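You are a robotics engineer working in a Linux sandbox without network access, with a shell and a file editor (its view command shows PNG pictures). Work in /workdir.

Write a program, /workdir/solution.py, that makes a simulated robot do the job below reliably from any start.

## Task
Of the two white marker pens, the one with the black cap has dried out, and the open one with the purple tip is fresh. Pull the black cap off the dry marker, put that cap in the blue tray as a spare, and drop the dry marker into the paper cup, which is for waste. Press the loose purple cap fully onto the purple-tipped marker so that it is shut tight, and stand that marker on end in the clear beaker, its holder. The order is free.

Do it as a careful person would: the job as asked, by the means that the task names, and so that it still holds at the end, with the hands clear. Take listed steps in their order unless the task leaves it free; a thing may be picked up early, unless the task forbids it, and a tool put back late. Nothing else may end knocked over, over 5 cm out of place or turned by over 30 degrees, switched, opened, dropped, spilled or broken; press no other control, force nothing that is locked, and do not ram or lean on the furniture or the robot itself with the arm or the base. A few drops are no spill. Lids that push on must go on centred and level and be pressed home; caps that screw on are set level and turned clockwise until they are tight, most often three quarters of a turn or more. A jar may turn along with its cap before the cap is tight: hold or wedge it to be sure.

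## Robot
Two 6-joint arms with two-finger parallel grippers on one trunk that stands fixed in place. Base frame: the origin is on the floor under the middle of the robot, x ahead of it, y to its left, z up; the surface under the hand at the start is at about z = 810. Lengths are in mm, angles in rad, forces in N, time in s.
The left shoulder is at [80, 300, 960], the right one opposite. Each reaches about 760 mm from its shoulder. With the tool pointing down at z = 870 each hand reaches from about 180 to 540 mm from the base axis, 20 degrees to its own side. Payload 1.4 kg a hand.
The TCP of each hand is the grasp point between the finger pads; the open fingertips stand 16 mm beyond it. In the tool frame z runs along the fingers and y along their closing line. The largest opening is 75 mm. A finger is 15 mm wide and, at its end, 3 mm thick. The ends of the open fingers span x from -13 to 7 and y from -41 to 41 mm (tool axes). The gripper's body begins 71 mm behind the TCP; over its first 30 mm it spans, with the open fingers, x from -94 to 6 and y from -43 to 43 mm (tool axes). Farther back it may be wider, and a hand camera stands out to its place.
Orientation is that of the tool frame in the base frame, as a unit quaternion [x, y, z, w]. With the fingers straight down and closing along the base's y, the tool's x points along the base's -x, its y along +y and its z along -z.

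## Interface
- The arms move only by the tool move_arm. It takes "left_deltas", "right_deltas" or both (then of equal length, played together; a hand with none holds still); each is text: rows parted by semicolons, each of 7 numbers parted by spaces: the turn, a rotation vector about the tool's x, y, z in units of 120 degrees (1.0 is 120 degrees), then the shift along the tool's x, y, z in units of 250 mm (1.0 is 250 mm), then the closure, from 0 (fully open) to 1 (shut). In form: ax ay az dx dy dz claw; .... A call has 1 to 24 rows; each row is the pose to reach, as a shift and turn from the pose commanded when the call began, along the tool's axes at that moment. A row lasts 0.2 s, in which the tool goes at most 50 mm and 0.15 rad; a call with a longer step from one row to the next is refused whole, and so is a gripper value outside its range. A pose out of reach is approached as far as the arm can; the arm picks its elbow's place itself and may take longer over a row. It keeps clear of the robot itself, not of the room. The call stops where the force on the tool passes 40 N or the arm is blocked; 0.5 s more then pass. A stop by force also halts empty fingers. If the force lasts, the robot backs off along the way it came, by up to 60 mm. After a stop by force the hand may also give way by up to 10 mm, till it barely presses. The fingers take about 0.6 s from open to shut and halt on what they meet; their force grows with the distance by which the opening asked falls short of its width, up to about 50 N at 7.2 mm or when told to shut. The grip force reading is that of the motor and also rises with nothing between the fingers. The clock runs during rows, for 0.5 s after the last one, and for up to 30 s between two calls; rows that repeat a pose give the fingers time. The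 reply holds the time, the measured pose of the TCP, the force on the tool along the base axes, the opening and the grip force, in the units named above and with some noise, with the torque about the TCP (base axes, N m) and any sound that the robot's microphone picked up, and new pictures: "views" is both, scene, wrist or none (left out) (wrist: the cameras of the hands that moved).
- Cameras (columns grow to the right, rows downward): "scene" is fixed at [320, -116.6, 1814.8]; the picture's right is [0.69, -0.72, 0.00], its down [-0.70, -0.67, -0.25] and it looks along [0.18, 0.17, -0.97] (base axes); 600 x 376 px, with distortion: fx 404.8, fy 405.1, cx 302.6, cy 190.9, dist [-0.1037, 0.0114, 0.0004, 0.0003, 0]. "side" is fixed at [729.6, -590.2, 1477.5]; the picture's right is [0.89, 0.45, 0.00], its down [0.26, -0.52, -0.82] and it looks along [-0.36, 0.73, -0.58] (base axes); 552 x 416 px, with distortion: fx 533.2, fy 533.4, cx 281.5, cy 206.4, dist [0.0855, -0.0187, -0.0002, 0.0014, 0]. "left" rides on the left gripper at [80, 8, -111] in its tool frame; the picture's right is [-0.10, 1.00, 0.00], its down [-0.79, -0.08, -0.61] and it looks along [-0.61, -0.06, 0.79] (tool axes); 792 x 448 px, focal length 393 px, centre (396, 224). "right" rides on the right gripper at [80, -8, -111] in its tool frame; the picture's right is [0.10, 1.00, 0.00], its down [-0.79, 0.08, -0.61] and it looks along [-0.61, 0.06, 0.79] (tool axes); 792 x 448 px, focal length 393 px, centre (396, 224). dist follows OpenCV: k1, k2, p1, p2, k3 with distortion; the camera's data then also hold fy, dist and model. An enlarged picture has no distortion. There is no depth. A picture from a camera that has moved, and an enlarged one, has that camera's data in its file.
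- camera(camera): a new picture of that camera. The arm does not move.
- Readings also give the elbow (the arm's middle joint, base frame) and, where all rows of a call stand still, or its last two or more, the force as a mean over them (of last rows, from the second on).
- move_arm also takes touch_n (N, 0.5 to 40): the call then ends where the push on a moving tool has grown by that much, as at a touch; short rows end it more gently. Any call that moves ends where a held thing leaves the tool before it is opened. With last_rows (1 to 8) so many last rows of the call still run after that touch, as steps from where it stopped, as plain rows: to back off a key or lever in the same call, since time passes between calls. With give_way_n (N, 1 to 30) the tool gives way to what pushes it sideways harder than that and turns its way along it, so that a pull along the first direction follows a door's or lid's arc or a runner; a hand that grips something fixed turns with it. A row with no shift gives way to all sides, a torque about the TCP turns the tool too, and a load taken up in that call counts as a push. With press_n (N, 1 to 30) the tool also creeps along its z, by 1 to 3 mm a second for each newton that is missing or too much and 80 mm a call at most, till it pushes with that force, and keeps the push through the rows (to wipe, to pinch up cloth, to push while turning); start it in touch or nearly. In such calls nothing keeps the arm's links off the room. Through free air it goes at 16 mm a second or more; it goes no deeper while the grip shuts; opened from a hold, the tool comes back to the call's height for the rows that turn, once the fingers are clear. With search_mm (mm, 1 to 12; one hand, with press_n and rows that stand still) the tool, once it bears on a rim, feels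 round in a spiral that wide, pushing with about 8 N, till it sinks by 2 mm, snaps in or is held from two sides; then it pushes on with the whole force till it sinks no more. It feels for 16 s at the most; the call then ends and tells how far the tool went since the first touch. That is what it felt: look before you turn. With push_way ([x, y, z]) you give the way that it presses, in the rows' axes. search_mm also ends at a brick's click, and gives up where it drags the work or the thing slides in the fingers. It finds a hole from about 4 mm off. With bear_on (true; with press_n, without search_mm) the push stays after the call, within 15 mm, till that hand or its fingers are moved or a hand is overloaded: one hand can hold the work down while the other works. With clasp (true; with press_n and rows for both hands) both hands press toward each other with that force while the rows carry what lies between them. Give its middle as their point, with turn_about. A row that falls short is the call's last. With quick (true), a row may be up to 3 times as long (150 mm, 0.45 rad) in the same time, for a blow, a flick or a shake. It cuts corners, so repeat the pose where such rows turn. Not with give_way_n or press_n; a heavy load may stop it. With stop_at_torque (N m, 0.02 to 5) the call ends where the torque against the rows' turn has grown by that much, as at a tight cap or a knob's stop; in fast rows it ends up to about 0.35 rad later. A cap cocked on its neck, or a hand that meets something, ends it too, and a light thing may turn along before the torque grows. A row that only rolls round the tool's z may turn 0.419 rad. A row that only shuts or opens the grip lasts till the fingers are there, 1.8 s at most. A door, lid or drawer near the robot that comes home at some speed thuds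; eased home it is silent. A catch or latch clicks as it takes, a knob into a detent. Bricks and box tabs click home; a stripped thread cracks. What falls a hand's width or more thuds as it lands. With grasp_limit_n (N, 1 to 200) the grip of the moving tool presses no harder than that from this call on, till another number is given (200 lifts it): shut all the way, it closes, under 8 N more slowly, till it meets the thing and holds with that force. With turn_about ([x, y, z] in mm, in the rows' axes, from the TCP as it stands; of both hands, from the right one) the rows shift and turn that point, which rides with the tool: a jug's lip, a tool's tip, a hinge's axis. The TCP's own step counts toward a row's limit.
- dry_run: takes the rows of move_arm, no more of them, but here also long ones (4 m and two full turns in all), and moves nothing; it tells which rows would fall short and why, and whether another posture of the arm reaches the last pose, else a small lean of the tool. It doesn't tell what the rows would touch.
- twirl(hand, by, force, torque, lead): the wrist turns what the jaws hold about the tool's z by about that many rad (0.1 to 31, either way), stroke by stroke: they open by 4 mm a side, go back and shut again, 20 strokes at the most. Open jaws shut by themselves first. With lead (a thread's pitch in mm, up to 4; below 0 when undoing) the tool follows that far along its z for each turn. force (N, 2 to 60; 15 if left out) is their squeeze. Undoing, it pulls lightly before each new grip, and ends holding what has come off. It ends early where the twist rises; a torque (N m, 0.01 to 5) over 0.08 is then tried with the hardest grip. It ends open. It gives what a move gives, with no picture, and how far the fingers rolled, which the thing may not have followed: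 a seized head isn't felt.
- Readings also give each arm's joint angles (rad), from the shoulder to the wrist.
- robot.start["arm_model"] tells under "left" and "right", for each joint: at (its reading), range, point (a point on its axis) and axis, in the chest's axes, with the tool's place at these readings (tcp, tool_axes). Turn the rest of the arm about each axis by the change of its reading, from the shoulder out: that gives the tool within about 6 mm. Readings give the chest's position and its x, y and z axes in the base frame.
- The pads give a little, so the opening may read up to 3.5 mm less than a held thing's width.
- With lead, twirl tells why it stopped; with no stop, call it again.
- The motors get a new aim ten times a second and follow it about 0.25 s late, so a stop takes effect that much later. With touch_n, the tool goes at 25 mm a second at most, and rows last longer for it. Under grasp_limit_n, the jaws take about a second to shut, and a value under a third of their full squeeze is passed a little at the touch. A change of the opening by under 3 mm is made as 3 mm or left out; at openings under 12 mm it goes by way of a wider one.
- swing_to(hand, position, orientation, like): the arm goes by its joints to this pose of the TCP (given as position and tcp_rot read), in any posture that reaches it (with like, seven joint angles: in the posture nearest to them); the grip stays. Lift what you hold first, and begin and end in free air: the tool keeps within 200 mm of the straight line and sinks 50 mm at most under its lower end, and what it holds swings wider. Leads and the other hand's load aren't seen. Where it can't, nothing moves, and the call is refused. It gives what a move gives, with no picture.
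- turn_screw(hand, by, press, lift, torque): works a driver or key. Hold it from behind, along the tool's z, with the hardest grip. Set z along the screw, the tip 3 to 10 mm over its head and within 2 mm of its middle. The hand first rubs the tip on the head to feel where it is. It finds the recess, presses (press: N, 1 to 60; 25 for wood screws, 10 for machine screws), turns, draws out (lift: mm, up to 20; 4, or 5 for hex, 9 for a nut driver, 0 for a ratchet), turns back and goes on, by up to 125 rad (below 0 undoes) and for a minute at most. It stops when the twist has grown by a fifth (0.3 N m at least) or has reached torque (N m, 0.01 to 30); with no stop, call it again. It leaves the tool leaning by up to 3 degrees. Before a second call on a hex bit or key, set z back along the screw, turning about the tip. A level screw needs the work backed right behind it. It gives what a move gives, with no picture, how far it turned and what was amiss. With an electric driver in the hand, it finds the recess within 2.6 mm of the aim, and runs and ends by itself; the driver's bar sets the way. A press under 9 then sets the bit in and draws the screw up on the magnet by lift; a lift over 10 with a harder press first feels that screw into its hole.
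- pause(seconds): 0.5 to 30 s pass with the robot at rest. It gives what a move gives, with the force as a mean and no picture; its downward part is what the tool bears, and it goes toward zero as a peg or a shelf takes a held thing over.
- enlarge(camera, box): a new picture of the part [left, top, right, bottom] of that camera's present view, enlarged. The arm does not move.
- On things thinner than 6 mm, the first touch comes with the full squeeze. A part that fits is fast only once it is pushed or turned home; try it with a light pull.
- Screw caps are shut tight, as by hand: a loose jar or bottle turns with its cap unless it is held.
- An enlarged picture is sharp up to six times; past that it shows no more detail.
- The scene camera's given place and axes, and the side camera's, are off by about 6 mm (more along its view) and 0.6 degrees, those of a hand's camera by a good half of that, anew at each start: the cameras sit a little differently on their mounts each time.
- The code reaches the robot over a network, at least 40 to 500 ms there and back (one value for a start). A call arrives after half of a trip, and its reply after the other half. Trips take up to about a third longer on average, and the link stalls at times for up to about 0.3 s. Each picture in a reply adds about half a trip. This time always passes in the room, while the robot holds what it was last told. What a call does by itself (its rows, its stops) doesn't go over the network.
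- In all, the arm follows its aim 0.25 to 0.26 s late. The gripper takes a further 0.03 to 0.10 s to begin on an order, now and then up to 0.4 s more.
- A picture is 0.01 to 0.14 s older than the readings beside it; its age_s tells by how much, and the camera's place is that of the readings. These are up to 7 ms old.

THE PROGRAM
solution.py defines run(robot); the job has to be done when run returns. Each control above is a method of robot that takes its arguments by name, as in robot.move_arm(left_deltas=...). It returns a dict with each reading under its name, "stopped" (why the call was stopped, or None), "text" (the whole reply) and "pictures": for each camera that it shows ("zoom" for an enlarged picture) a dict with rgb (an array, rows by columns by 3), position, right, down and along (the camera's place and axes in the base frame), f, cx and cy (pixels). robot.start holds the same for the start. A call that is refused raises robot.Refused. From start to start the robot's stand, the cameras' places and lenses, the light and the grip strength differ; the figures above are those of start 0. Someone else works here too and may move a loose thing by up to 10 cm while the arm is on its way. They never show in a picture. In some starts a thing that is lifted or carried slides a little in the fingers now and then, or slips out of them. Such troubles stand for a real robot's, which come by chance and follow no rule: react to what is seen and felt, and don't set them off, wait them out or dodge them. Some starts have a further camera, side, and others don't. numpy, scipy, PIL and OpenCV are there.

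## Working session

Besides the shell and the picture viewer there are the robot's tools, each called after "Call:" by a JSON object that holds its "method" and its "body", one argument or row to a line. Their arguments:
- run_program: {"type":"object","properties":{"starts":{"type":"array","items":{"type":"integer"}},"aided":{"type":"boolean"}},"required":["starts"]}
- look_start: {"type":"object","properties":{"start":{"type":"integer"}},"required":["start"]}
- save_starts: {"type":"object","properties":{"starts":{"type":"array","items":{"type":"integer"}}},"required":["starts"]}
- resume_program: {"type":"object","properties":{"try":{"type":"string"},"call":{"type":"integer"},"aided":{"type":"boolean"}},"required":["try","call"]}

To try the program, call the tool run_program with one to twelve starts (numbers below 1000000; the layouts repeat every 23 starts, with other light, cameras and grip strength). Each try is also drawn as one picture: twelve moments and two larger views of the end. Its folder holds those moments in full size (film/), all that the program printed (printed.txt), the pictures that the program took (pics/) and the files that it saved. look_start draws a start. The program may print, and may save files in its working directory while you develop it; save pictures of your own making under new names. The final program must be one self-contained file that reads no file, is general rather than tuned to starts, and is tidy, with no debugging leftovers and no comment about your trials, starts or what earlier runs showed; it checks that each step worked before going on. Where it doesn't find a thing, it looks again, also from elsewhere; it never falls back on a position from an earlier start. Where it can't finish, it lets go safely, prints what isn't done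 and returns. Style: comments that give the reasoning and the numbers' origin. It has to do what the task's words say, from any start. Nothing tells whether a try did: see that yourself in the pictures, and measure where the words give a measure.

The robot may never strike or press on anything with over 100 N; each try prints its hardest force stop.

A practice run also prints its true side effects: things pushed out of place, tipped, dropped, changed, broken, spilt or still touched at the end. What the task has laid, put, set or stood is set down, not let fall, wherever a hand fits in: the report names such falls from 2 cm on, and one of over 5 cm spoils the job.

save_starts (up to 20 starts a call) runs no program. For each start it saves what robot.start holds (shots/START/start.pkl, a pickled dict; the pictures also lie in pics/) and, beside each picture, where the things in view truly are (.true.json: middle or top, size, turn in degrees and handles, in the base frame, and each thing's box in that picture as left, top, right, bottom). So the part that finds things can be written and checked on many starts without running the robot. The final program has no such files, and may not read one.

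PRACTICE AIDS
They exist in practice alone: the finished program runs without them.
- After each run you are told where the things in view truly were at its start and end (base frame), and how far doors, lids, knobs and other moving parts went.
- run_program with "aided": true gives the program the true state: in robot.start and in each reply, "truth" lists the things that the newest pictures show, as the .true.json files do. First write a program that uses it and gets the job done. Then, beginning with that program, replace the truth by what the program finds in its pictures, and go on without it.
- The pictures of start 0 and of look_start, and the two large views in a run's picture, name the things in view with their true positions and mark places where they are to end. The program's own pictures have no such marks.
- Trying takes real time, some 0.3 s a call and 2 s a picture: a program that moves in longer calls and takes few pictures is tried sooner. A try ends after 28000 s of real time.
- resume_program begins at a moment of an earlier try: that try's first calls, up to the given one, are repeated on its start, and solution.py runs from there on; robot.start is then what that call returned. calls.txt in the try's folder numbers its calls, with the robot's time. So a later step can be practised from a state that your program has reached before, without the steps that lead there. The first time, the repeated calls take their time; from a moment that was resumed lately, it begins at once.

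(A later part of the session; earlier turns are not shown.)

```bash
cd /workdir && cat src/j_job.py
```

```text
# ---------------------------------------------------------------- the steps

class Hands:
    """The steps that the job is made of. Each checks its result and raises a Setback if that is wanting."""

    def __init__(self, robot):
        self.world = World()
        self.body = Body(robot, self.world)
        self.lookout = Lookout(self.body)
        self.middle = None                        # a place on the desk that both arms reach

    # ---- getting out of the way

    def rise(self, arm):
        """Go straight up, over the tallest thing if the wrist allows it."""
        for height in np.arange(975, arm.command[2, 3] + 10, -20):
            T = shifted(arm.command, (height - arm.command[2, 3]) * UP)
            if arm.chain.margin(T) > 0.03 and separation(self.body.solid(arm, T), self.body.solid(self.body.other(arm))) > 20:
                return self.body.glide({arm: T})
        return None

    def park(self, arm):
        """Swing an arm out to its side, where it hides nothing on the desk from above."""
        out = heading(arm.side * deg(60))
        goal = pose(leaning(-out, deg(10)), np.r_[(arm.chain.foot + 240 * out)[:2], 975])
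        if apart(arm.pose, goal)[0] > 40:
            self.body.travel(arm, goal, tolerance=40)

    def stand_by(self, arm, needed):
        """Leave the needed space to the other arm. What is held stays low over the desk, in case it slips out."""
        if not arm.held:
            return self.park(arm)
        if separation(self.body.solid(arm), needed) > 70:
            return None
        options = []
        for y, z, turn, lean in itertools.product((150, 200, 250, 300, 350), (890, 925, 960), (-1, -0.5, 0, 0.5, 1), (10, 30, 50)):
            place = np.array([self.middle[0] - 25, arm.side * y, z])
            T = pose(leaning(rot(turn * UP) @ (arm.chain.foot - place), deg(lean)), place)
            if arm.chain.margin(T) > 0.15:
                balls = self.body.solid(arm, T)
                room = min(self.world.clearance(balls), separation(balls, needed) - 30, 40)
                options.append((room - z / 6 - 8 * apart(arm.pose, T)[1], T))
        return self.body.travel(arm, max(options, key=lambda option: option[0])[1], tolerance=8)

    def back_off(self, arm, distance, directions):
        """Go straight by the one of the directions that leaves most room."""
        def merit(direction):
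            T = shifted(arm.command, distance * direction)
            return min(arm.chain.margin(T), 0.06) * 1000 + min(self.world.clearance(arm.balls(T)), 25)

        self.body.shift(arm, distance * max(map(unit, directions), key=merit), step=15)

    def let_go(self, arm, directions):
        self.body.grip(arm, 32)
        arm.held = None
        self.back_off(arm, 55, directions)

    # ---- single things

    def pick(self, item, grasp):
        body, arm = self.body, grasp.arm
        above = shifted(grasp.pose(item), HOVER * UP)
        self.stand_by(body.other(arm), joined(arm.balls(above), arm.balls(grasp.pose(item))))
        arm.opening = grasp.opening
        body.travel(arm, above)
        self.lookout.survey(VESSELS)
        if not all(name in self.world.things for name in VESSELS) or grasp.room(self.world, item) < 3:
            raise Setback(f'something has been moved near the {item.name}')
        try:
            for height in (25, 0):
                item = self.lookout.sight(arm, item)
                goal = grasp.pose(item)
                body.reach({arm: shifted(goal, (height or 8 * (not item.standing)) * UP)}, tolerance=2)
            if not item.standing:
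                body.lower(arm, 15)
                if arm.pose[2, 3] > goal[2, 3] + 9:
                    raise Setback(f'the fingers landed on the {item.name}')
            body.grip(arm, 0)
            if not 13 < arm.gap < 21:
                body.grip(arm, grasp.opening)
                raise Setback(f'the fingers missed the {item.name}')
            arm.held = grasp.held(item)
        finally:
            self.world.things.pop(item.name)
            body.shift(arm, (above[2, 3] + 10 - arm.command[2, 3]) * UP, step=15)
        body.check_grips()

    def lay_down(self, arm, goal, height):
        """Lower the hand from over goal until the thing or a finger touches, and let go."""
        self.body.reach({arm: shifted(goal, 12 * UP)}, tolerance=4)
        self.body.lower(arm, 22)
        self.body.check_grips()
        self.body.grip(arm, 32)
        arm.held = None
        self.body.shift(arm, height * UP, step=15)

    def put_aside(self, arm):
        """Lay what a hand holds on a free part of the desk that both arms reach."""
        places = [self.middle + [x, y, 0] for y in (0, 40, -40, 80, -80, 130, -130) for x in (0, 40)]
        goal = plan_laying(self.body, arm, arm.held, places, DESK)
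        if goal is None:
            other = self.body.other(arm)
            if not (arm.held.barrel and arm.held.by_cap) or other.held:
                raise Setback(f'no place to lay the {arm.held.name}')
            self.take_barrel(arm, 1)              # held end on, it can't be laid flat
            return self.hand_over(arm, other)
        self.stand_by(self.body.other(arm), arm.balls(goal))
        self.body.travel(arm, shifted(goal, HOVER * UP))
        item = arm.carried(goal)
        self.lay_down(arm, goal, HOVER + 10)
        axis = UP if item.standing else flat(item.rod.axis)
        self.world.things[item.name] = item.placed(Rod(np.r_[item.rod.point[:2], DESK + RADIUS * (not item.standing)], axis))
        return self.park(arm)

    def plan_delivery(self, arm, held):
        """The poses by which a hand brings a thing into its home, from over it to down in it, or None."""
        home = HOMES[held.name]
        if home != 'tray':
            return plan_insertion(self.body, arm, held, home)
        tray = self.world.things[home]
        towards = flat(arm.chain.foot - tray.centre)
        goal = plan_laying(self.body, arm, held, [tray.centre + d * towards for d in (0, 20, 40)], DESK + FLOORS[home], home)
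        return None if goal is None else [shifted(goal, 95 * UP), goal]

    def locate_held(self, arm):
        """See in the hand's camera whether a marker has slid or turned between the pads."""
        item = arm.carried()
        near = item.rod.at((arm.pose[:3, 3] - item.rod.point) @ item.rod.axis) + 25 * far_end(arm.held).moved(arm.pose).axis
        fit = fit_rod(self.body.close_up(arm.name, near, 170), item.shape, item.rod, Doubt(18, None, 6, 0.15, 0.0), arm.balls(arm.pose))
        # One camera tells depth only roughly, so small differences are put down to that.
        seen = item.placed(fit.rod.moved(inverse(arm.pose)))
        if fit.quality > 0.6 and np.linalg.norm(far_end(seen).point - far_end(arm.held).point) > 12:
            arm.held = seen

    def confirm(self, arm, name):
        """Make sure that a vessel still stands where it did, drawing the hand aside if that hides it."""
        vessel = self.world.things[name]
        if self.lookout.hidden(vessel.marks()).mean() > 0.25:
            for T in (shifted(arm.pose, d * heading(a)) for d in (50, 90, 130, 170) for a in np.arange(8) * np.pi / 4):
                if (arm.chain.margin(T) > 0.1 and self.lookout.hidden(vessel.marks(), self.body.solid(arm, T)).mean() < 0.2
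                        and self.world.clearance(self.body.solid(arm, T)) > 20):
                    self.body.travel(arm, T, tolerance=20)
                    break
        seen = self.lookout.vessel_at('scene', name, vessel.centre)
        if seen is None:
            del self.world.things[name]
            raise Setback(f'the {name} is no longer where it was')
        self.world.things[name] = seen

    def deliver(self, arm, path):
        """Bring what a hand holds into its home, and let go of it there."""
        body, home = self.body, HOMES[arm.held.name]
        self.stand_by(body.other(arm), joined(arm.balls(path[0]), arm.balls(path[-1])))
        body.travel(arm, path[0])
        if home == 'tray':
            if not self.lookout.tray_unmoved():
                del self.world.things[home]
                raise Setback('the tray is no longer where it was')
            return self.lay_down(arm, path[-1], 100)
        self.locate_held(arm)
        self.confirm(arm, home)
        path = plan_insertion(body, arm, arm.held, home, path[0])
        if path is None:
            raise Setback(f'no way into the {home}')
        body.travel(arm, path[0])
        for first in range(1, len(path), 4):
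            part = path[first:first + 4]
            body.play({arm: [body.corrected(arm, between(A, B, t)) for A, B in zip(path[first - 1:], part) for t in (0.5, 1)]})
            body.settle({arm: part[-1]}, 4)
        body.lower(arm, 35 if home == 'beaker' else 6)
        body.check_grips()
        back = -arm.pose[:3, 2]
        return self.let_go(arm, [UP + back, UP, back])

    # ---- marker and cap together

    def hand_over(self, giver, keeper):
        """Leave a capped marker that both hands hold to one of them."""
        keeper.held = keeper.held._replace(barrel=True, capped=True)
        self.let_go(giver, [-giver.pose[:3, 2]])

    def untangle(self, coupling):
        """After a setback between the two hands: part them, and find out what each has got."""
        pen, cap = coupling.pen, coupling.cap
        if pen.held and cap.held:
            if not coupling.part():
                self.hand_over(pen, cap)
            return
        for arm in (pen, cap):
            if not arm.held:
                self.let_go(arm, [-arm.pose[:3, 2]])
        for arm, shape in ((pen, lambda colour: cap_shape(colour)), (cap, lambda colour: marker_shape(colour, True)[:1])):
            if arm.held and self.lookout.carries(arm, shape(arm.held.colour)):
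                arm.held = arm.held._replace(barrel=True, capped=True)

    def bring_together(self, pen_arm, cap_arm):
        """Hold an open marker and its cap on one line, some way apart."""
        poses = plan_meeting(self.body, pen_arm, pen_arm.held, cap_arm, cap_arm.held, self.middle, 1)
        if poses is None:
            self.put_aside(pen_arm)
            raise Setback('the hands have no place to meet')
        start = shifted(poses[pen_arm], -55 * cap_arm.carried(poses[cap_arm]).rod.axis)
        self.stand_by(cap_arm, self.body.solid(pen_arm, start))
        self.body.travel(pen_arm, start)
        self.body.travel(cap_arm, poses[cap_arm])
        return Coupling(self.body, pen_arm, cap_arm)

    def take_barrel(self, cap_arm, sense):
        """With the free hand, take the barrel of a marker that hangs by its cap."""
        body, pen_arm = self.body, self.body.other(cap_arm)
        whole = cap_arm.held
        cap = whole._replace(barrel=False)
        for slant in np.radians([60, 45, 75, 30]):
            axis = np.array([math.sin(slant), 0, math.cos(slant)])
            pen = whole._replace(rod=Rod([-3, 0, 2] + (BARREL - 18) * axis, axis), capped=False)
            if slant == deg(30) or self.plan_delivery(pen_arm, pen):
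                poses = plan_meeting(body, pen_arm, pen, cap_arm, cap, self.middle, sense)
                if poses:
                    break
        else:
            raise Setback('the hands have no place to meet')
        self.park(pen_arm)
        body.travel(cap_arm, poses[cap_arm])
        line, closing = cap_arm.carried().rod, poses[pen_arm][:3, 1]
        pen_arm.opening = 50
        body.travel(pen_arm, hand_for(pen.rod, line.shifted(-50 * line.axis), closing))
        barrel = [Part('white', -BARREL, -10, RADIUS, (-1,), ())]
        try:
            for distance in (25, 0):
                view = body.close_up(pen_arm.name, line.at(-55), 150)
                fit = fit_rod(view, barrel, line, Doubt(20, None, 6, 0.03, 0.11), body.blockers())
                if fit.quality < CLEAR:
                    raise Setback(f'the barrel of the {whole.name} is not where it should be')
                line = fit.rod
                body.reach({pen_arm: hand_for(pen.rod, line.shifted(-distance * line.axis), closing)}, tolerance=2)
            body.check_grips()
            body.grip(pen_arm, 0)
            if not 13 < pen_arm.gap < 21:
                raise Setback(f'the fingers missed the barrel of the {whole.name}')
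        except Setback:
            self.let_go(pen_arm, [-line.axis])
            raise
        pen_arm.held, cap_arm.held = pen, cap
        return Coupling(body, pen_arm, cap_arm)

    def shut(self, coupling, joined_already):
        """Put the cap on, press it home, and leave the marker to a hand that can take it to the beaker."""
        try:
            if joined_already:
                coupling.pen.believe(coupling.line)
            else:
                coupling.measure()
                if not any(coupling.enter(turn) for turn in np.arange(4) * 2.4):
                    raise Setback('the neck did not go into the cap')
            force = coupling.press()
            snapped = 'snap' in self.body.heard
            if not (snapped or force >= 25) or not coupling.holds():
                raise Setback('the purple cap did not go home')
            coupling.press(min(force, 25))        # in case the trial pull has eased it
        except Setback:
            self.untangle(coupling)
            raise
        whole = coupling.pen.held._replace(capped=True)
        if self.plan_delivery(coupling.cap, whole.placed(coupling.cap.held.rod)):
            self.hand_over(coupling.pen, coupling.cap)
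        else:
            self.hand_over(coupling.cap, coupling.pen)

    def uncap(self, coupling):
        pen = coupling.pen.held
        coupling.pen.believe(coupling.line)       # the two arms' readings disagree by some mm
        try:
            if not coupling.pull():
                raise Setback('the black cap did not come off')
        except Setback:
            self.untangle(coupling)
            raise
        coupling.pen.held = pen


# ---------------------------------------------------------------- what to do next

class Job(Hands):
    """Looks, takes the step that is due, and looks again, so that a setback only costs a round."""

    ROUNDS = 30                                   # nine are needed when all goes well
    BY_CAP, BY_BARREL = [24], [-68, -55, -42]     # places along a marker's axis

    def __init__(self, robot):
        super().__init__(robot)
        self.ready = set()                        # names of the things that only have to be taken home
        self.done = set()                         # of those that have been seen there
        self.searches = 0                         # rounds in which nothing was found to work on

    def holder(self, name):
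        return next((arm for arm in self.body.arms if arm.held and arm.held.name == name), None)

    def known(self, name):
        return self.holder(name).held if self.holder(name) else self.world.things.get(name)

    def wanted(self):
        """The things that should be found on the desk."""
        names = ['cup', 'beaker', 'tray', 'black marker', 'purple marker']
        for colour in ('black', 'purple'):
            marker = self.known(colour + ' marker')
            if marker and not marker.capped or colour + ' cap' in self.ready:
                names.append(colour + ' cap')
        return [name for name in names if name not in self.done and not self.holder(name)]

    def missing(self):
        return [name for name in self.wanted() if name not in self.world.things]

    def survey(self, camera='scene'):
        # Whether a loose cap is to be looked for depends on how its marker is found.
        for caps in (False, True):
            names = [name for name in self.wanted() if name.endswith('cap') == caps]
            if names:
                self.lookout.survey(names, camera)
        self.done |= {name for name in self.missing() if name in self.ready and self.lookout.occupied(HOMES[name])}

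    def look(self):
        """Bring the world up to date. What is missing is sought with the arms out of the way, then from elsewhere."""
        if not self.missing():
            self.survey()
        for loaded in (False, True):
            arms = [arm for arm in self.body.arms if bool(arm.held) == loaded]
            if arms and self.missing():
                for arm in arms:
                    if not loaded and arm.pose[0, 3] > 250:
                        self.rise(arm)
                    self.stand_by(arm, self.body.solid(arm))
                self.survey()
        if self.missing() and 'side' in self.body.cameras:
            self.survey('side')
        for arm, turn in itertools.product(self.body.arms, (0, -35, 25)):
            if self.missing() and not arm.held:
                out = heading(arm.side * deg(turn))
                self.body.travel(arm, pose(leaning(-out, deg(25)), np.r_[(arm.chain.foot + 330 * out)[:2], 1020]), 20)
                self.survey(arm.name)
                self.park(arm)
        items = [thing.centre[0] for thing in self.world.things.values() if isinstance(thing, Item)]
        if items:
            self.world.extend()
            if self.middle is None:
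                self.middle = np.array([np.mean(items) - 10, 10, DESK])

    def calibrate(self):
        self.look()
        calibration = Calibration(self.body)
        for arm in self.body.arms:
            self.attempt(calibration.examine, arm)
            self.park(arm)
        self.world.things, self.world.bounds, self.middle, self.body.room = {}, None, None, 20.0

    def by_distance(self, name):
        return sorted(self.body.arms, key=lambda arm: np.linalg.norm(arm.chain.foot - self.world.things[name].centre))

    def relocate(self, item):
        """Move a thing that cannot be taken in a useful way to where it can."""
        spots = self.BY_BARREL + [-80, -28, -12] + self.BY_CAP * item.capped if item.barrel else [CAP / 2]
        grasps = plan_grasps(self.body, item, self.body.arms, spots, least=3)
        if not grasps:
            raise Setback(f'no way to take the {item.name}')
        self.pick(item, grasps[0])
        self.put_aside(grasps[0].arm)

    def take_home(self, name):
        """A thing that is ready: into its home with it."""
        arm = self.holder(name)
        if arm:
            path = self.plan_delivery(arm, arm.held)
            if path is None:
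                return self.put_aside(arm)        # for the other arm, or for a better grasp
            self.deliver(arm, path)
            return self.park(arm)
        item = self.world.things[name]
        spots = [-76, -20 + 48 * item.capped] if item.barrel else [CAP / 2]
        tried = set()
        for arm in self.by_distance(HOMES[name]):
            for grasp in plan_grasps(self.body, item, [arm], spots):
                if grasp[:4] not in tried and self.plan_delivery(arm, grasp.held(item)):
                    return self.pick(item, grasp)
                tried.add(grasp[:4])
        return self.relocate(item)

    def by_its_cap(self, name):
        """The hand that holds a capped marker by its cap; if there is none yet, takes a step towards that."""
        arm = self.holder(name)
        if arm and arm.held.by_cap:
            return arm
        if arm:
            return self.put_aside(arm)
        item = self.world.things[name]
        for arm in self.by_distance('tray' if item.colour == 'black' else 'beaker'):
            for grasp in plan_grasps(self.body, item, [arm], self.BY_CAP):
                return self.pick(item, grasp)
        return self.relocate(item)

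    def cap_fresh_marker(self):
        """Get the cap into one hand and the marker into the other, then join them."""
        things, stuck = self.world.things, []
        if self.holder('purple cap') and self.holder('purple marker'):
            self.shut(self.bring_together(self.holder('purple marker'), self.holder('purple cap')), False)
            return self.ready.add('purple marker')
        for cap_arm in self.by_distance('beaker'):
            roles = (('purple cap', cap_arm, [29]), ('purple marker', self.body.other(cap_arm), self.BY_BARREL))
            if all(self.holder(name) in (None, arm) for name, arm, _ in roles):
                plans = {name: plan_grasps(self.body, things[name], [arm], spots, fit_to_join, ignore=['purple cap'])
                         for name, arm, spots in roles if not self.holder(name)}
                if all(plans.values()):
                    name = next(iter(plans))
                    return self.pick(things[name], plans[name][0])
                stuck += [name for name in plans if not plans[name]]
        for arm in self.body.arms:
            if arm.held:
                return self.put_aside(arm)
        return self.relocate(things[stuck[self.body.random.integers(len(stuck))]])

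    def step(self):
        fresh, dry = self.known('purple marker'), self.known('black marker')
        if fresh and not fresh.capped:
            self.ready.discard('purple marker')
        if dry and not dry.capped or self.holder('black cap'):
            self.ready |= {'black marker', 'black cap'}
        held = [arm.held for arm in self.body.arms if arm.held]
        lying = [thing for thing in self.world.things.values() if isinstance(thing, Item)]
        for item in held or lying:
            if item.name in self.ready and HOMES[item.name] in self.world.things:
                return self.take_home(item.name)
        colours = {item.colour for item in held} or {'purple', 'black'}
        if fresh and 'purple' in colours and 'beaker' in self.world.things:
            if fresh.capped:
                arm = self.by_its_cap('purple marker')
                if arm:
                    self.shut(self.take_barrel(arm, 1), True)
                    self.ready.add('purple marker')
                return None
            if self.known('purple cap'):
                return self.cap_fresh_marker()
        if dry and dry.capped and 'black' in colours and {'cup', 'tray'} <= set(self.world.things):
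            arm = self.by_its_cap('black marker')
            return arm and self.uncap(self.take_barrel(arm, -1))
        if held:
            return self.put_aside(self.holder(held[0].name))
        self.searches += 1
        raise Setback('not found: ' + ', '.join(self.missing()))

    def recover(self):
        """After a setback: forget what has slipped out, and get clear of whatever a hand may touch."""
        for arm in self.body.arms:
            if arm.held and arm.gap < 11:
                arm.held = None
            if apart(arm.pose, arm.command)[0] > 15:
                self.body.resync(arm)
            if self.world.clearance(self.body.solid(arm)) < 10:
                self.rise(arm)

    def attempt(self, action, *arguments):
        try:
            action(*arguments)
        except Setback as setback:
            print('Setback:', setback)
            return False
        return True

    def advance(self):
        self.look()
        if self.done == set(HOMES):               # see that it all still holds, now that the hands are clear
            self.done.clear()
            self.look()
        if self.done != set(HOMES):
            self.step()

    def work(self):
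        for arm in self.body.arms:
            self.attempt(self.rise, arm)
            self.attempt(self.park, arm)
        self.attempt(self.calibrate)
        for _ in range(self.ROUNDS):
            if self.done != set(HOMES) and self.searches < 2 and not self.attempt(self.advance):
                self.attempt(self.recover)
        for arm in self.body.arms:
            if arm.held and not self.attempt(self.put_aside, arm):
                self.attempt(self.body.lower, arm, 200)
                self.attempt(self.let_go, arm, [UP])
            self.attempt(self.park, arm)
        for name, home in HOMES.items():
            print(f'The {name} is in the {home}.' if name in self.done else f'NOT DONE: the {name} is not seen in the {home}.')


def run(robot):
    Job(robot).work()
```

```bash
cd /workdir && cat src/i_lookout.py
```

```text
# ---------------------------------------------------------------- keeping the world up to date

class Lookout:
    """Finds the things on the desk: a rough search in a whole picture, then a fit in an enlarged one."""

    def __init__(self, body):
        self.body, self.world = body, body.world
        self.first = None                         # the first overhead picture that showed the dry marker, and that marker
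        self.bare = {}                            # by vessel: the edges within its rim when it was first seen, empty

    def hidden(self, points, balls=None):
        """Which points the arms and what they hold hide from above."""
        return hidden_by(points, self.body.overhead['position'], balls or joined(*map(self.body.solid, self.body.arms)), 12)

    def survey(self, names, camera='scene'):
        """Look for the named things. What the arms hide keeps its place; what is not found is forgotten."""
        pic = self.body.picture(camera)
        markers = functools.cache(lambda: marker_candidates(pic, self.world))
        for name in names:
            old = self.world.things.get(name)
            colour, _, kind = name.rpartition(' ')
            if old is not None and (camera != 'scene' or self.hidden(old.marks()).mean() > (0.35 if kind in VESSELS else 0.1)):
                continue
            if kind == 'tray':
                found = [find_tray(pic)] if camera == 'scene' else []
            elif kind == 'marker':
                found = self.markers(camera, colour, markers, old)
            elif kind == 'cap':
                found = self.caps(camera, colour, pic, old)
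            else:
                found = self.vessels(camera, name, pic, old)
            self.world.things.pop(name, None)
            thing = next(filter(None, found), None)
            if thing and not self.within_home(name, thing, pic['position']):
                self.world.things[name] = thing
                if name in VESSELS and name not in self.bare and camera == 'scene':
                    self.bare[name] = self.edges_within(thing)
            if all(home in self.world.things for home in HOMES.values()):
                self.world.extend()
        if self.first is None and camera == 'scene' and 'black marker' in self.world.things:
            self.first = pic, self.world.things['black marker']

    def within_home(self, name, item, eye):
        """Whether a thing that seems to lie on the desk is in its container, or shows through its opening."""
        home = self.world.things.get(HOMES.get(name))
        if home is None:
            return False
        at_rim = item.centre + (eye - item.centre) * (home.centre[2] - item.centre[2]) / (eye[2] - item.centre[2])
        return home.contains(item.centre) or home.contains(at_rim)

    def edges_within(self, vessel):
        """The area of clear edges within a vessel's rim, in mm2; a marker that stands in it adds 250 or more."""
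        centre = vessel.centre
        plan = Plan(self.body.enlarged('scene', centre, 170), centre[2], 1.0, centre[:2] - 50, centre[:2] + 50)
        inside = np.linalg.norm(plan.places - centre, axis=-1) < vessel.radius - 6
        return int((ndimage.gaussian_gradient_magnitude(plan.maps['white'], 1.0)[inside] > 0.04).sum())

    def occupied(self, name):
        """Whether the overhead camera shows something new in a container."""
        home = self.world.things.get(name)
        if home is None:
            return False
        if name == 'tray':
            pic = self.body.picture('scene')
            return any(home.contains(spot) and not self.hidden(spot[None])[0] and not self.always_dark(pic, spot)
                       for spot in spot_candidates(pic, 'black', self.world))
        return not self.hidden(home.marks()).any() and self.edges_within(home) > self.bare.get(name, 0) + 130

    def always_dark(self, pic, spot):
        """Whether a spot in an overhead picture was dark from the start, as knobs, sockets and handles are."""
        if self.first is None or self.first[1].distance(spot[None])[0] < 20:
            return False
        then, now = (sample(colour_maps(p['rgb'])['white'], project(pic, spot[None]))[0] for p in (self.first[0], pic))
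        return then - now < 0.3

    def vessel_at(self, camera, name, guess):
        height, radius, foot = VESSELS[name]
        if not in_picture(self.body.camera_data(camera), guess):
            return None
        centre, clarity, warmth = fit_rim(self.body.enlarged(camera, guess, 170), guess, radius)
        # The paper cup is cream inside, while the desk shows through the beaker.
        if clarity > 0.3 and (warmth > 0.06) == (name == 'cup'):
            return Vessel(centre, radius, foot)
        return None

    def vessels(self, camera, name, pic, old):
        if old is not None:
            yield self.vessel_at(camera, name, old.centre)
        for guess in vessel_candidates(pic, VESSELS[name][1], VESSELS[name][0]):
            yield self.vessel_at(camera, name, guess)

    def tray_unmoved(self):
        """Whether a line just inside the tray's rim is still blue wherever the arms leave it in sight."""
        tray, pic = self.world.things['tray'], self.body.picture('scene')
        steps = np.linspace(-1, 1, 9)
        line = np.array([(a, b) for a in steps for b in steps if max(abs(a), abs(b)) == 1])
        points = tray.centre + line * (tray.half - 15) @ tray.axes
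        points = points[~self.hidden(points) & in_picture(pic, points)]
        return len(points) == 0 or is_blue(sample(pic['rgb'], project(pic, points))).mean() > 0.85

    def best_fit(self, camera, items, reach):
        """Of several things that may lie at one place, the one that fits best, if it fits well."""
        if not in_picture(self.body.camera_data(camera), items[0].centre):
            return None
        view = self.body.close_up(camera, items[0].centre, np.ptp(items[0].span) + 2 * reach + 30)
        fits = [(fit_rod(view, item.shape, item.rod, Doubt(reach, UP, 0.3, 0.005, 0.0 if item.standing else 0.14),
                         self.body.blockers()), item) for item in items]
        fit, item = max(fits, key=lambda pair: pair[0].quality)
        if fit.quality < CLEAR + 0.1:             # a search tries many places, so it has to be stricter
            return None
        return item.placed(right_way_round(view, fit.rod) if item.name == 'purple cap' and not item.standing else fit.rod)

    def markers(self, camera, colour, candidates, old):
        for rod in [old.rod] if old is not None else []:
            yield self.best_fit(camera, [Item(rod, colour, True, capped) for capped in (True, False)], 12)
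        for rod in candidates()[colour]:
            yield self.best_fit(camera, [Item(rod, colour, True, capped) for capped in (True, False)], 12)

    def caps(self, camera, colour, pic, old):
        if old is not None:
            yield self.best_fit(camera, [old], 8)
        marker = self.world.things.get(colour + ' marker')
        for spot in spot_candidates(pic, colour, self.world)[:20]:
            if camera == 'scene' and (self.hidden(spot[None])[0] or colour == 'black' and self.always_dark(pic, spot)):
                continue
            if marker is not None and marker.distance(spot[None])[0] < 2:
                continue
            middle = np.r_[spot[:2], DESK + RADIUS]
            rods = [Rod(np.r_[spot[:2], DESK], UP)] + [Rod(middle - CAP / 2 * heading(a), heading(a)) for a in np.arange(12) * np.pi / 12]
            yield self.best_fit(camera, [Item(rod, colour, False, True) for rod in rods], 10)

    def sight(self, arm, item):
        """The thing as the hand's camera shows it from close by."""
        view = self.body.close_up(arm.name, item.centre, np.ptp(item.span) + 70)
        fit = fit_rod(view, item.shape, item.rod, Doubt(24, UP, 5, 0.06, 0.11), arm.balls(arm.pose))
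        if fit.quality < 0.45:
            raise Setback(f'the {item.name} is no longer where it was')
        if item.name == 'purple cap' and not item.standing and right_way_round(view, fit.rod).axis @ item.rod.axis < 0:
            raise Setback('the purple cap lies the other way round')
        # The thing rests on the desk; a height or a tilt in the fit is the hand's own error.
        middle, axis = fit.rod.at(sum(item.span) / 2), item.rod.axis if item.standing else flat(fit.rod.axis)
        return item.placed(Rod(np.r_[middle[:2], item.centre[2]] - sum(item.span) / 2 * axis, axis))

    def carries(self, arm, shape):
        """Whether the overhead camera or the hand's own shows a part of this shape on what the hand holds."""
        rod = arm.carried().rod
        centre = rod.at((shape[0].start + shape[-1].stop) / 2)
        return any(fit_rod(self.body.close_up(camera, centre, 150), shape, rod, Doubt(20, None, 3, 0.03, 0.16),
                           self.body.blockers()).quality > CLEAR
                   for camera in ('scene', arm.name) if in_picture(self.body.camera_data(camera), centre))
```

```bash
cd /workdir && cat src/h_couple.py
```

```text
# ---------------------------------------------------------------- a marker in one hand, its cap in the other

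FORCE = 30.0                      # push fits take up to about 25 N; a call stops at 40 N
FLEX = 0.7                        # mm per N by which the two arms together give way without their readings showing it


def plan_meeting(body, pen_arm, pen, cap_arm, cap, middle, sense):
    """Poses, by arm, that hold marker and cap on one line, to push (sense 1) or to pull (-1); None if there are none.

    Wanted are room in the joints even under load, room for the hands to spring back, a free sight
    from above, and a camera on the cap's hand that sees the joint from a second direction.
    """
    above = body.overhead['position']
    lying = [thing.balls()[0] for thing in body.world.things.values() if isinstance(thing, Item)]
    found = []

    def options(arm, held, line, outward, watch):
        e1, e2, _ = frame(line.axis, UP).T
        for roll in np.arange(18) * np.pi / 9 + body.random.uniform(0, np.pi / 9):
            T = hand_for(held.rod, line, math.cos(roll) * e1 + math.sin(roll) * e2)
            q = arm.chain.joints(T)
            if arm.chain.slack(q) < 0.15:
                continue
            strained = arm.strained(q, line.point, -sense * FORCE * outward)
            away = arm.chain.joints(shifted(T, 55 * outward))
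            slack = min(map(arm.chain.slack, (q, strained, away)))
            if slack > 0.08:
                balls = arm.balls(T, 2 * RADIUS)
                swept = [body.solid(arm, arm.chain.tool_at(k), held) for k in [q, away] + [strained] * (sense < 0)]
                room = body.world.clearance(joined(*swept))
                if room > 22:
                    yield T, balls, min(slack, 0.3) / 0.3, min(room, 45) / 45, hidden_by(watch, above, balls, 10).mean()

    for _ in range(150):
        point = middle + body.random.uniform([-25, -80, 60], [50, 80, 190])
        axis = rot(body.random.uniform([-0.35, 0, -0.7], [0.35, 0, 0.7])) @ [0, -pen_arm.side, 0]
        line = Rod(point, axis)
        watch = line.at(np.array([-45, -30, -15, 0, 8]))
        if not in_picture(body.overhead, watch, 25).all():
            continue
        # Another marker in the background would add false edges.
        backdrop = any(hidden_by(centres, above, (watch, np.full(len(watch), 20.0)), 0).any() for centres in lying)
        pens = list(options(pen_arm, pen, line, -axis, watch))
        for one, other in itertools.product(pens, options(cap_arm, cap, line, axis, watch) if pens else []):
            score = min(one[2], other[2]) + min(one[3], other[3]) - abs(axis[2]) / 2 - (point[2] - DESK) / 200
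            if sense > 0:
                sights = [np.cross(axis, eye - point) for eye in (above, cap_arm.eye(other[0])['position'])]
                score += 2 * min(math.sin(angle_between(*sights)), 0.9) - 4 * (one[4] + other[4]) - backdrop
            found.append((score, one[:2], other[:2]))
    for _, (pen_pose, pen_balls), (cap_pose, cap_balls) in sorted(found, key=lambda f: -f[0])[:400]:
        if separation(pen_balls, cap_balls) > 20:
            return {pen_arm: pen_pose, cap_arm: cap_pose}
    return None


class Coupling:
    """Two hands that hold a marker and its cap on one line."""

    def __init__(self, body, pen_arm, cap_arm):
        self.body, self.pen, self.cap = body, pen_arm, cap_arm
        self.errors = {}                          # by camera: where it shows the cap, less where that is thought to be
        self.mark_rest()

    def mark_rest(self):
        """Note the poses, and the commands' lead over them, while the hands bear no load."""
        self.line, self.rest, self.closing = self.cap.carried().rod, self.cap.pose.copy(), self.pen.pose[:3, 1].copy()
        self.lead = {arm: arm.angles(arm.command) - arm.angles(arm.pose) for arm in (self.pen, self.cap)}

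    def misfit(self):
        """The gap from shoulder to mouth, and how far the neck's end is off the cap's axis."""
        pen, cap = self.pen.carried().rod, self.cap.carried().rod
        aside = pen.at(NECK) - cap.point
        return (cap.point - pen.point) @ cap.axis, aside - (aside @ cap.axis) * cap.axis

    def gap(self):
        return self.misfit()[0]

    def measure(self):
        """Find from two cameras how the marker lies relative to the cap.

        Each camera sees both from the same wrong place, so its own error drops out of the difference.
        """
        pen, cap = self.pen.carried().rod, self.cap.carried().rod
        colour, gap = self.cap.held.colour, self.gap()
        front = [Part('white', -40, 0, RADIUS, (), (1,)), Part(colour, 0, NECK - 1, NECK_RADIUS, (), (-1,))]
        rows, shifts, normals, turns, leans = [], [], [], [], []
        for camera in (self.cap.name, 'scene'):
            known, own = camera in self.errors, camera == self.cap.name
            error = self.errors.get(camera, np.zeros(3))
            centres, radii = self.pen.balls(self.pen.pose) if own else self.body.blockers()
            view = self.body.close_up(camera, (pen.at(-35) + cap.at(CAP)) / 2 + error, gap + (110 if known else 135))
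            doubt = Doubt(10 if known else 24, None, 4 if own else 1, 0.02, 0.11)
            # The pads hold the cap square to the closing line, which is the turn that the hand's camera would see.
            in_hand = Doubt(4 if known else 14, None, 3, 0.03, 0)
            seen_cap = fit_rod(view, cap_shape(colour), cap.shifted(error), in_hand if own else doubt, (centres + error, radii))
            error = seen_cap.rod.point - cap.point
            seen_pen = fit_rod(view, front, pen.shifted(error), doubt, (centres + error, radii))
            if min(seen_cap.quality, seen_pen.quality) < 0.35:
                self.errors = {}
                raise Setback(f'the {camera} camera does not show marker and cap clearly')
            self.errors[camera] = error
            sight = unit(seen_cap.rod.point - view.eye)
            normal = unit(np.cross(sight, cap.axis))
            for direction in (normal, 0.5 * np.cross(normal, sight)):       # ends are seen less exactly than sides
                rows.append(direction)
                shifts.append(direction @ (seen_pen.rod.at(NECK) - seen_cap.rod.point))
            normals.append(normal)
            turns.append(normal @ (seen_pen.rod.axis - seen_cap.rod.axis))
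            leans.append(normal @ (seen_cap.rod.axis - cap.axis))
        offset = np.linalg.lstsq(rows, shifts, rcond=None)[0]
        turn, lean = np.linalg.lstsq(normals, np.transpose([turns, leans]), rcond=0.2)[0].T
        in_hand = self.errors[self.cap.name]
        cap = Rod(cap.point + in_hand, unit(cap.axis + lean))
        self.errors = {camera: error - in_hand for camera, error in self.errors.items()}
        axis = unit(cap.axis + turn)
        self.cap.believe(cap)
        self.pen.believe(Rod(cap.point + offset - NECK * axis, axis))

    def pen_pose(self, gap, aside=0.0, tilt=0.0):
        """The pose of the marker's hand that leaves a gap, the neck's end off to one side and the axis tilted."""
        axis = unit(self.line.axis + tilt)
        return hand_for(self.pen.held.rod, Rod(self.line.at(NECK - gap) + aside - NECK * axis, axis), self.closing)

    def drive(self, gap, push, aside=0.0, tilt=0.0, sideways=0.0):
        """Aim at such a pose while the marker presses on the cap with push along the line, plus sideways.

        The joints are springs. Aiming them past their places by torque over stiffness makes equal
        and opposite forces without bending the hands out of line. Returns the gap as read.
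        """
        force = push * self.line.axis + sideways
        self.body.glide({arm: arm.chain.tool_at(arm.strained(arm.angles(T), self.line.point, sign * force) + self.lead[arm])
                         for arm, T, sign in ((self.pen, self.pen_pose(gap, aside, tilt), 1), (self.cap, self.rest, -1))},
                        step=12.0, rest=1)
        self.body.check_grips()
        return self.gap()

    def hold_at(self, gap, aside=0.0, tilt=0.0):
        self.mark_rest()
        self.body.reach({self.pen: self.pen_pose(gap, aside, tilt)}, step=8.0, tolerance=0.9)
        self.body.check_grips()
        self.measure()

    def enter(self, turn):
        """Try to get the neck into the cap, from one side; tells whether it went in.

        The fit is far closer than the arms can aim. So the neck comes in tilted by 8 degrees, which lets
        its leading edge dip into the mouth; slid sideways, that edge meets the wall where the two are centred.
        """
        e1, e2, _ = frame(self.line.axis, UP).T
        leading = math.cos(turn) * e1 + math.sin(turn) * e2
        aside, tilt = -1.8 * leading, -0.14 * leading
        # The felt tip must pass the mouth first, so get on the line while it is still outside.
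        for gap in (NIB + 8, NECK + 5):
            for _ in range(3):
                if self.gap() > gap - 4:
                    self.hold_at(gap, aside * (gap < NIB), tilt)
                if np.linalg.norm(self.misfit()[1] - aside * (gap < NIB)) < 2.0:
                    break
        self.mark_rest()
        self.body.reach({self.pen: self.pen_pose(NECK + 2, aside, tilt)}, step=8.0, tolerance=0.9)
        self.mark_rest()
        self.drive(NECK - 0.5, 0, aside, tilt)
        self.drive(NECK - 1.5, 2, aside, tilt)
        for slide in (1.5, 3.0):
            gap = self.drive(NECK - 3, 2.5, 0.0, tilt, slide * leading)
        for share in (0.6, 0.3, 0.0):
            gap = self.drive(max(gap - 1, 7), 3, 0.0, share * tilt, 3 * share * leading)
        gap = self.drive(max(gap - 1, 0), 4)
        if gap < 5:
            return True
        self.withdraw(NIB + 8)
        self.measure()
        return False

    def withdraw(self, gap):
        """Draw the tip out of the cap in short steps, along the line."""
        for between_gap in np.linspace(max(self.gap(), NECK), gap, 3):
            self.drive(between_gap, 0)

    def part(self):
        """Get the two clear of each other, however far the neck is in; tells whether they are."""
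        if self.gap() < NECK - 4:
            return self.pull()
        self.withdraw(max(self.gap(), NIB + 25))
        return True

    def press(self, most=FORCE + 4):
        """Press ever harder, till one step past the snap of the cap going home; returns the force reached."""
        self.body.heard, gap, reached = '', min(self.gap(), 3), 0
        with contextlib.suppress(Halted):         # friction adds to the force reading, which may then end the call
            for push in (8, 13, 18, 22, 25, 28, 31, 34):
                snapped = 'snap' in self.body.heard
                if push <= most:
                    gap, reached = self.drive(gap - 0.5 * FLEX * (push - reached), push), push
                if snapped:
                    break
            self.drive(gap + 0.5 * FLEX * reached, reached / 2)
        self.drive(0, 0)
        return reached

    def holds(self):
        """Whether the two stay together under 3 N of pull: less than the weakest fit takes, but a loose cap slides off."""
        before = self.gap()
        for _ in range(2):
            gap = self.drive(self.gap(), -3)
        together = gap - before < 3 * FLEX + 7
        self.drive(before if together else gap, 0)
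        return together

    def pull(self):
        """Pull ever harder until the two part, since the hands then spring back by as much as they were loaded."""
        start = gap = self.gap()
        with contextlib.suppress(Halted):
            for pull in np.arange(3, FORCE + 5, 2.0):
                gap = self.drive(min(gap, start + FLEX * pull), -pull)
                if gap - start > FLEX * pull + NECK:
                    break
        if self.gap() - start < FLEX * pull + NECK:
            self.drive(start + FLEX * pull / 2, -pull / 2)
            self.drive(start, 0)
            return False
        if self.gap() < NIB + 25:
            self.withdraw(NIB + 25)
        return True
```

```bash
cd /workdir && cat src/g_plan.py
```

```text
# ---------------------------------------------------------------- choosing poses

HOVER = 50.0                      # height over a grasp from which the hand camera sees the thing well
FINGERTIP = np.array([0.0, 0.0, 16.0])


class Grasp(namedtuple('Grasp', 'arm turn lean spot opening')):
    """A way to take a thing off the desk.

    turn gives the camera's side: its heading for a standing cap, otherwise its angle from the
    thing's axis. spot is the place along the axis that the fingertips go to.
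    """

    def pose(self, item):
        target = item.rod.at(self.spot)
        if item.standing:
            R = leaning(heading(self.turn), self.lean)
            return pose(R, target - R @ FINGERTIP)
        R = leaning(rot(self.turn * UP) @ item.rod.axis, self.lean)
        lowest = (self.arm.finger_points(self.opening) @ R[2]).min()
        return pose(R, np.r_[(target - R @ FINGERTIP)[:2], DESK + 1 - lowest])

    def held(self, item):
        """The thing in the tool frame once the fingers have centred it."""
        return item.placed(item.rod.moved(inverse(self.pose(item))))

    def room(self, world, item, ignore=()):
        T, skip = self.pose(item), [item.name, *ignore]
        centres, radii = self.arm.balls(T, self.opening)
        tips = np.linalg.norm(centres - T[:3, 3], axis=1) < 45
        # Neighbours are located relative to the thing itself, so the fingertips may pass them closely.
        return min(world.clearance((centres[tips], radii[tips]), skip, desk=False) + 8,
                   world.clearance((centres[~tips], radii[~tips]), skip),
                   world.clearance(self.arm.balls(shifted(T, HOVER * UP), self.opening), skip))


def fit_to_join(held):
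    """A cap is only of use with its mouth on the side of the hand's camera, which has to watch the neck go in."""
    return held.barrel or held.rod.axis[0] < -0.2 and held.rod.axis[2] < 0.2


def plan_grasps(body, item, arms, spots, suits=lambda held: True, ignore=(), least=9):
    """The feasible grasps, best first: much room round the hand and in the joints, and a moderate lean."""
    if item.standing:
        styles = itertools.product(np.arange(0, 2 * np.pi, deg(15)), np.radians([20, 30, 40]), [CAP / 2])
    else:
        styles = itertools.product((0, np.pi), np.radians([-30, -20, -10, 0, 10, 20, 30, 38, 45]), spots)
    found = []
    for (turn, lean, spot), arm, opening in itertools.product(styles, arms, (42, 32)):
        grasp = Grasp(arm, turn, lean, spot, opening)
        T = grasp.pose(item)
        slack = min(arm.chain.margin(T), arm.chain.margin(shifted(T, HOVER * UP)))
        if slack < 0.1 or not suits(grasp.held(item)):
            continue
        room = grasp.room(body.world, item, ignore)
        if room > least:
            ease = abs(lean - deg(30)) if item.standing else abs(lean)
            found.append((min(room, 30) / 20 + min(slack, 0.35) / 0.35 - ease + opening / 40, grasp))
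    return [grasp for _, grasp in sorted(found, key=lambda f: -f[0])]


def far_end(held):
    """A held marker as a Rod whose point is the end that lies farther from the hand, its axis pointing there."""
    start, stop = held.span
    if np.linalg.norm(held.rod.at(stop)) > np.linalg.norm(held.rod.at(start)):
        return Rod(held.rod.at(stop), held.rod.axis)
    return held.rod.reversed(start)


def plan_insertion(body, arm, held, name, near=None):
    """Hand poses that lower a marker end first into the cup or the beaker, or None if there are none.

    The wrist cannot point down from high up, so the marker comes in at a slant and is raised
    upright on the way. With near, only paths that begin about there are wanted.
    """
    vessel, foot = body.world.things[name], far_end(held)
    floor = DESK + FLOORS[name]
    towards = flat(arm.chain.foot - vessel.centre)
    # In the beaker the marker has to stand and be set down; the cup is only for waste.
    slants, fall = ((0, 6), 12) if name == 'beaker' else ((0, 8, 15), 40)
    heights = np.linspace(vessel.centre[2] + 25, floor + 8, 12)
    best, best_score = None, -np.inf
    for swing, roll, first, last in itertools.product((0, -0.6, 0.6), np.arange(12) * np.pi / 6, (0, 15, 30, 45, 60), slants):
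        side = rot(swing * UP) @ towards
        path = []
        for k, height in enumerate(heights):
            slant = deg(last + (first - last) * (1 - k / (len(heights) - 1)) ** 1.5)
            down = -UP * math.cos(slant) - side * math.sin(slant)
            aside = min(max(vessel.centre[2] - height, 0) * math.tan(slant) / 2, 10)
            goal = Rod(np.r_[vessel.centre[:2], height] - aside * side, down)
            path.append(hand_for(foot, goal, rot(roll * down) @ np.cross(UP, side)))
            if arm.chain.margin(path[-1]) < 0.08 or (k == 0 and near is not None and apart(path[0], near)[1] > 0.45):
                break
        else:
            slack = min(map(arm.chain.margin, path))
            score = min(slack, 0.25) / 0.25 - first / 100 - last / 10
            if score + 1.5 < best_score:
                continue
            rooms = [min(body.world.clearance(arm.balls(T, 32), hollow=name),
                         body.world.clearance(held.placed(held.rod.moved(T)).balls(), hollow=name, desk=False)) for T in path]
            count = next((k for k, room in enumerate(rooms) if room < 9), len(path))
            if count and heights[count - 1] - floor - 8 <= fall:
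                score += min(*rooms[:count], 22) / 15 - (heights[count - 1] - heights[-1]) / 15
                if score > best_score:
                    best, best_score = path[:count], score
    return best


def plan_laying(body, arm, held, places, floor, hollow=None):
    """The hand pose that lays a held thing down at one of the places (the first are best), or None."""
    best, best_score = None, -np.inf
    for turn, lean in itertools.product(np.arange(12) * np.pi / 6, np.radians([-38, -25, -12, 0, 12, 22, 30, 40])):
        R = leaning(heading(turn), lean)
        item = held.placed(held.rod.moved(pose(R, np.zeros(3))))
        sunk = min(item.lowest(), (arm.finger_points(32) @ R[2]).min())
        # How far its middle drops once it is let go; a cap may also be stood on its mouth.
        stands = not item.barrel and item.rod.axis[2] > 0.985
        drop = item.centre[2] - sunk - (CAP / 2 if stands else RADIUS)
        if drop > 16:
            continue
        for rank, place in enumerate(places):
            T = pose(R, np.r_[(place - item.centre)[:2], floor - sunk])
            slack = min(arm.chain.margin(T), arm.chain.margin(shifted(T, 95 * UP if hollow else HOVER * UP)))
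            if slack > 0.08:
                centres, radii = arm.balls(T, 32)
                far = np.linalg.norm(centres - T[:3, 3], axis=1) > 60
                room = min(body.world.clearance(joined((centres, radii), item.shifted(T[:3, 3]).balls()), hollow=hollow, desk=False),
                           body.world.clearance((centres[far], radii[far]), hollow=hollow) + 10)
                score = min(room, 40) / 20 + min(slack, 0.25) / 0.25 - drop / 8 - rank / 10
                if room > 18 and score > best_score:
                    best, best_score = T, score
    return best
```

```bash
cd /workdir && cat src/f_body.py
```

```text
# ---------------------------------------------------------------- moving and looking

class Body:
    """The robot's controls in terms of poses, with routes that keep clear of the world."""

    def __init__(self, robot, world):
        self.robot, self.world = robot, world
        self.left, self.right = self.arms = Arm('left', robot.start), Arm('right', robot.start)
        self.cameras = robot.start['pictures']
        self.gains = {camera: white_balance(pic['rgb']) for camera, pic in self.cameras.items()}
        self.overhead = self.cameras['scene']
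        self.random = np.random.default_rng(0)
        self.heard = ''                           # the latest sound
        self.room = 50.0                          # kept while travelling: the arm's lag, and its error until calibrated

    def other(self, arm):
        return self.right if arm is self.left else self.left

    def call(self, control, **arguments):
        try:
            reply = getattr(self.robot, control)(**arguments)
        except self.robot.Refused as refusal:
            raise Setback(f'{control} was refused: {refusal}') from refusal
        for arm in self.arms:
            arm.read(reply)
        self.heard = next((line for line in reply['text'].split('\n') if line.startswith('heard')), self.heard)
        return reply

    def resync(self, arm):
        """Rows count from the commanded pose, which a halt leaves uncertain; swing_to sets it outright."""
        arm.command = arm.pose.copy()
        with contextlib.suppress(Setback):
            self.call('swing_to', hand=arm.name, position=arm.reading[:3, 3].tolist(), like=arm.readings,
                      orientation=Rotation.from_matrix(arm.reading[:3, :3]).as_quat().tolist())

    def camera_data(self, camera):
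        if camera in ('left', 'right'):
            return getattr(self, camera).eye()
        return self.overhead if camera == 'scene' else self.cameras[camera]

    def developed(self, camera, pic):
        """A picture with its colours balanced and its camera's place corrected."""
        return {**mounted(pic, camera_pose(self.camera_data(camera))), 'rgb': pic['rgb'] * self.gains[camera]}

    def picture(self, camera):
        return self.developed(camera, self.call('camera', camera=camera)['pictures'][camera])

    def enlarged(self, camera, centre, size):
        """An enlarged picture that holds a square of the given size round a place."""
        data = self.camera_data(camera)
        if not in_picture(data, centre):
            raise Setback(f'the {camera} camera does not see the place')
        height, width = data['rgb'].shape[:2]
        right, down, _ = frame(centre - data['position'], data['right']).T
        u = project(data, [centre + (a * right + b * down) * size / 2 for a in (-1, 1) for b in (-1, 1)])
        half = max(np.ptp(u[:, 0]) / width, np.ptp(u[:, 1]) / height, 1 / 6) * np.array([width, height]) / 2
        low, high = np.maximum(u.mean(0) - half, 0), np.minimum(u.mean(0) + half, [width, height])
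        return self.developed(camera, self.call('enlarge', camera=camera, box=[int(v) for v in (*low, *high)])['pictures']['zoom'])

    def close_up(self, camera, centre, size):
        return View(self.enlarged(camera, centre, size), centre, size)

    def blockers(self):
        return joined(*(arm.balls(arm.pose) for arm in self.arms))

    def play(self, paths):
        """Lead one arm or both through equally long lists of poses."""
        for first in range(0, len(next(iter(paths.values()))), 24):
            parts = {arm: path[first:first + 24] for arm, path in paths.items()}
            reply = self.call('move_arm', **{arm.name + '_deltas': arm.rows(part) for arm, part in parts.items()})
            for arm, part in parts.items():
                arm.command = part[-1]
            if reply['stopped'] or 'out of reach' in reply['text']:
                for arm in parts:
                    self.resync(arm)
                if reply['stopped'] or any(apart(arm.pose, part[-1])[0] > 20 for arm, part in parts.items()):
                    self.check_grips()
                    raise Halted(f"a move ended early: {reply['stopped'] or 'out of reach'}")

    def glide(self, goals, step=25.0, rest=0):
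        """Move the commands of one arm or both in straight lines, by step at most in each row."""
        sizes = [apart(arm.command, goal) for arm, goal in goals.items()]
        count = int(max(max(distance / step, 250 * angle / step) for distance, angle in sizes)) + 1
        self.play({arm: [between(arm.command, goal, min((k + 1) / count, 1)) for k in range(count + rest)]
                   for arm, goal in goals.items()})

    def shift(self, arm, shift, step=25.0):
        self.glide({arm: shifted(arm.command, shift)}, step)

    def corrected(self, arm, goal, gain=1.0):
        """The command changed by the way from the measured pose to goal, so that it keeps its lead."""
        turn = rot(gain * rotvec(goal[:3, :3] @ arm.pose[:3, :3].T))
        return pose(turn @ arm.command[:3, :3], arm.command[:3, 3] + gain * (goal[:3, 3] - arm.pose[:3, 3]))

    def settle(self, goals, tolerance=1.5):
        """Take up sag and friction until the readings show the goals; only for hands that touch nothing."""
        for _ in range(6):
            off = {arm: self.corrected(arm, goal, 0.7) for arm, goal in goals.items()
                   if np.hypot(*np.multiply(apart(arm.pose, goal), (1, 50))) > tolerance}
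            if not off:
                return
            if any(apart(command, goals[arm])[0] > 30 for arm, command in off.items()):
                raise Setback('a hand is held back by something')
            self.glide(off, rest=1)

    def reach(self, goals, step=15.0, tolerance=1.5):
        """A short straight move to where the readings show the goals."""
        self.glide({arm: self.corrected(arm, goal) for arm, goal in goals.items()}, step)
        self.settle(goals, tolerance)

    def lower(self, arm, distance):
        """Go down by up to distance, till the hand stops following; the push is then about 3 N."""
        floor, stalled = arm.pose[2, 3] - distance, 0
        for _ in range(int(distance / 3) + 4):
            before = arm.pose[2, 3]
            if before < floor + 1 or stalled == 2:
                break
            self.glide({arm: shifted(arm.command, -3 * UP)}, rest=1)
            # Friction can hold the joints back for one step, but hardly for two.
            stalled = stalled + 1 if before - arm.pose[2, 3] < 1.5 else 0

    def grip(self, arm, opening):
        arm.opening = opening
        self.play({arm: [arm.command] * 3})

    def check_grips(self):
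        """Notice things that have slipped out: the fingers read 16 to 18 mm on a barrel or cap."""
        lost = [arm for arm in self.arms if arm.held and arm.gap < 11]
        names = ' and the '.join(arm.held.name for arm in lost)
        for arm in lost:
            arm.held = None
        if lost:
            raise Setback(f'the {names} slipped out of the fingers')

    def solid(self, arm, T=None, held=None):
        """Balls that cover an arm and what it holds."""
        T, held = arm.pose if T is None else T, held or arm.held
        if held:
            return joined(arm.balls(T, 2 * RADIUS), held.placed(held.rod.moved(T)).balls())
        return arm.balls(T, max(arm.gap, arm.opening))

    def route(self, arm, goal):
        """Poses that lead to goal by straight stretches in joint space, round whatever is in the way."""
        chain, partner = arm.chain, self.solid(self.other(arm))
        start, end = arm.angles(arm.command), arm.angles(goal)

        def room(T):
            balls = self.solid(arm, T)
            return min(self.world.clearance(balls), separation(balls, partner))

        def length(a, b):
            # Rows stay well under their limits of 50 mm and 0.15 rad.
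            distance, angle = apart(chain.tool_at(a), chain.tool_at(b))
            return max(distance / 28, angle / 0.09, np.abs(a - b).max() / 0.06)

        def stretch(a, b):
            return [chain.tool_at(q) for q in np.linspace(a, b, int(length(a, b)) + 2)[1:]]

        # Near its ends a route need not be roomier than they are.
        ends = [(T, room(T) - 2) for T in (arm.command, goal)]

        def free(T):
            return room(T) >= min(self.room, *(least + 0.15 * apart(T, near)[0] for near, least in ends))

        def risk(corners):
            """How far a held thing gets towards the desk's edge or above the things, where a fall would be worse."""
            if not arm.held or self.world.bounds is None:
                return 0.0
            x, _, z = np.transpose([arm.carried(chain.tool_at(q)).centre for a, b in zip(corners, corners[1:]) for q in np.linspace(a, b, 4)])
            return max(min(x[0], x[-1], self.world.bounds[0, 0] + 20) - x.min(), 0) + max(z.max() - max(z[0], z[-1]), 0) / 3

        tries = [[start, end]]
        for spread in np.geomspace(0.04, 0.5, 400):
            shares = np.sort(self.random.uniform(0, 1, self.random.integers(1, 3)))
            vias = [start + t * (end - start) + self.random.normal(0, spread, 6) - [0, spread / 2, 0, 0, 0, 0] for t in shares]
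            if all(chain.slack(q) > 0.05 for q in vias):
                tries.append([start, *vias, end])
        for corners in sorted(tries, key=lambda c: sum(np.abs(a - b).sum() for a, b in zip(c, c[1:])) + risk(c) / 25):
            if all(free(chain.tool_at(q)) for q in corners[1:-1]):
                stretches = [stretch(a, b) for a, b in zip(corners, corners[1:])]
                if all(free(T) for poses in stretches for T in poses):
                    return [T for poses in stretches for T in poses + poses[-1:]]
        raise Setback(f'no free way for the {arm.name} arm')

    def travel(self, arm, goal, tolerance=3.0):
        self.play({arm: self.route(arm, goal)})
        self.settle({arm: goal}, tolerance)
        self.check_grips()
```

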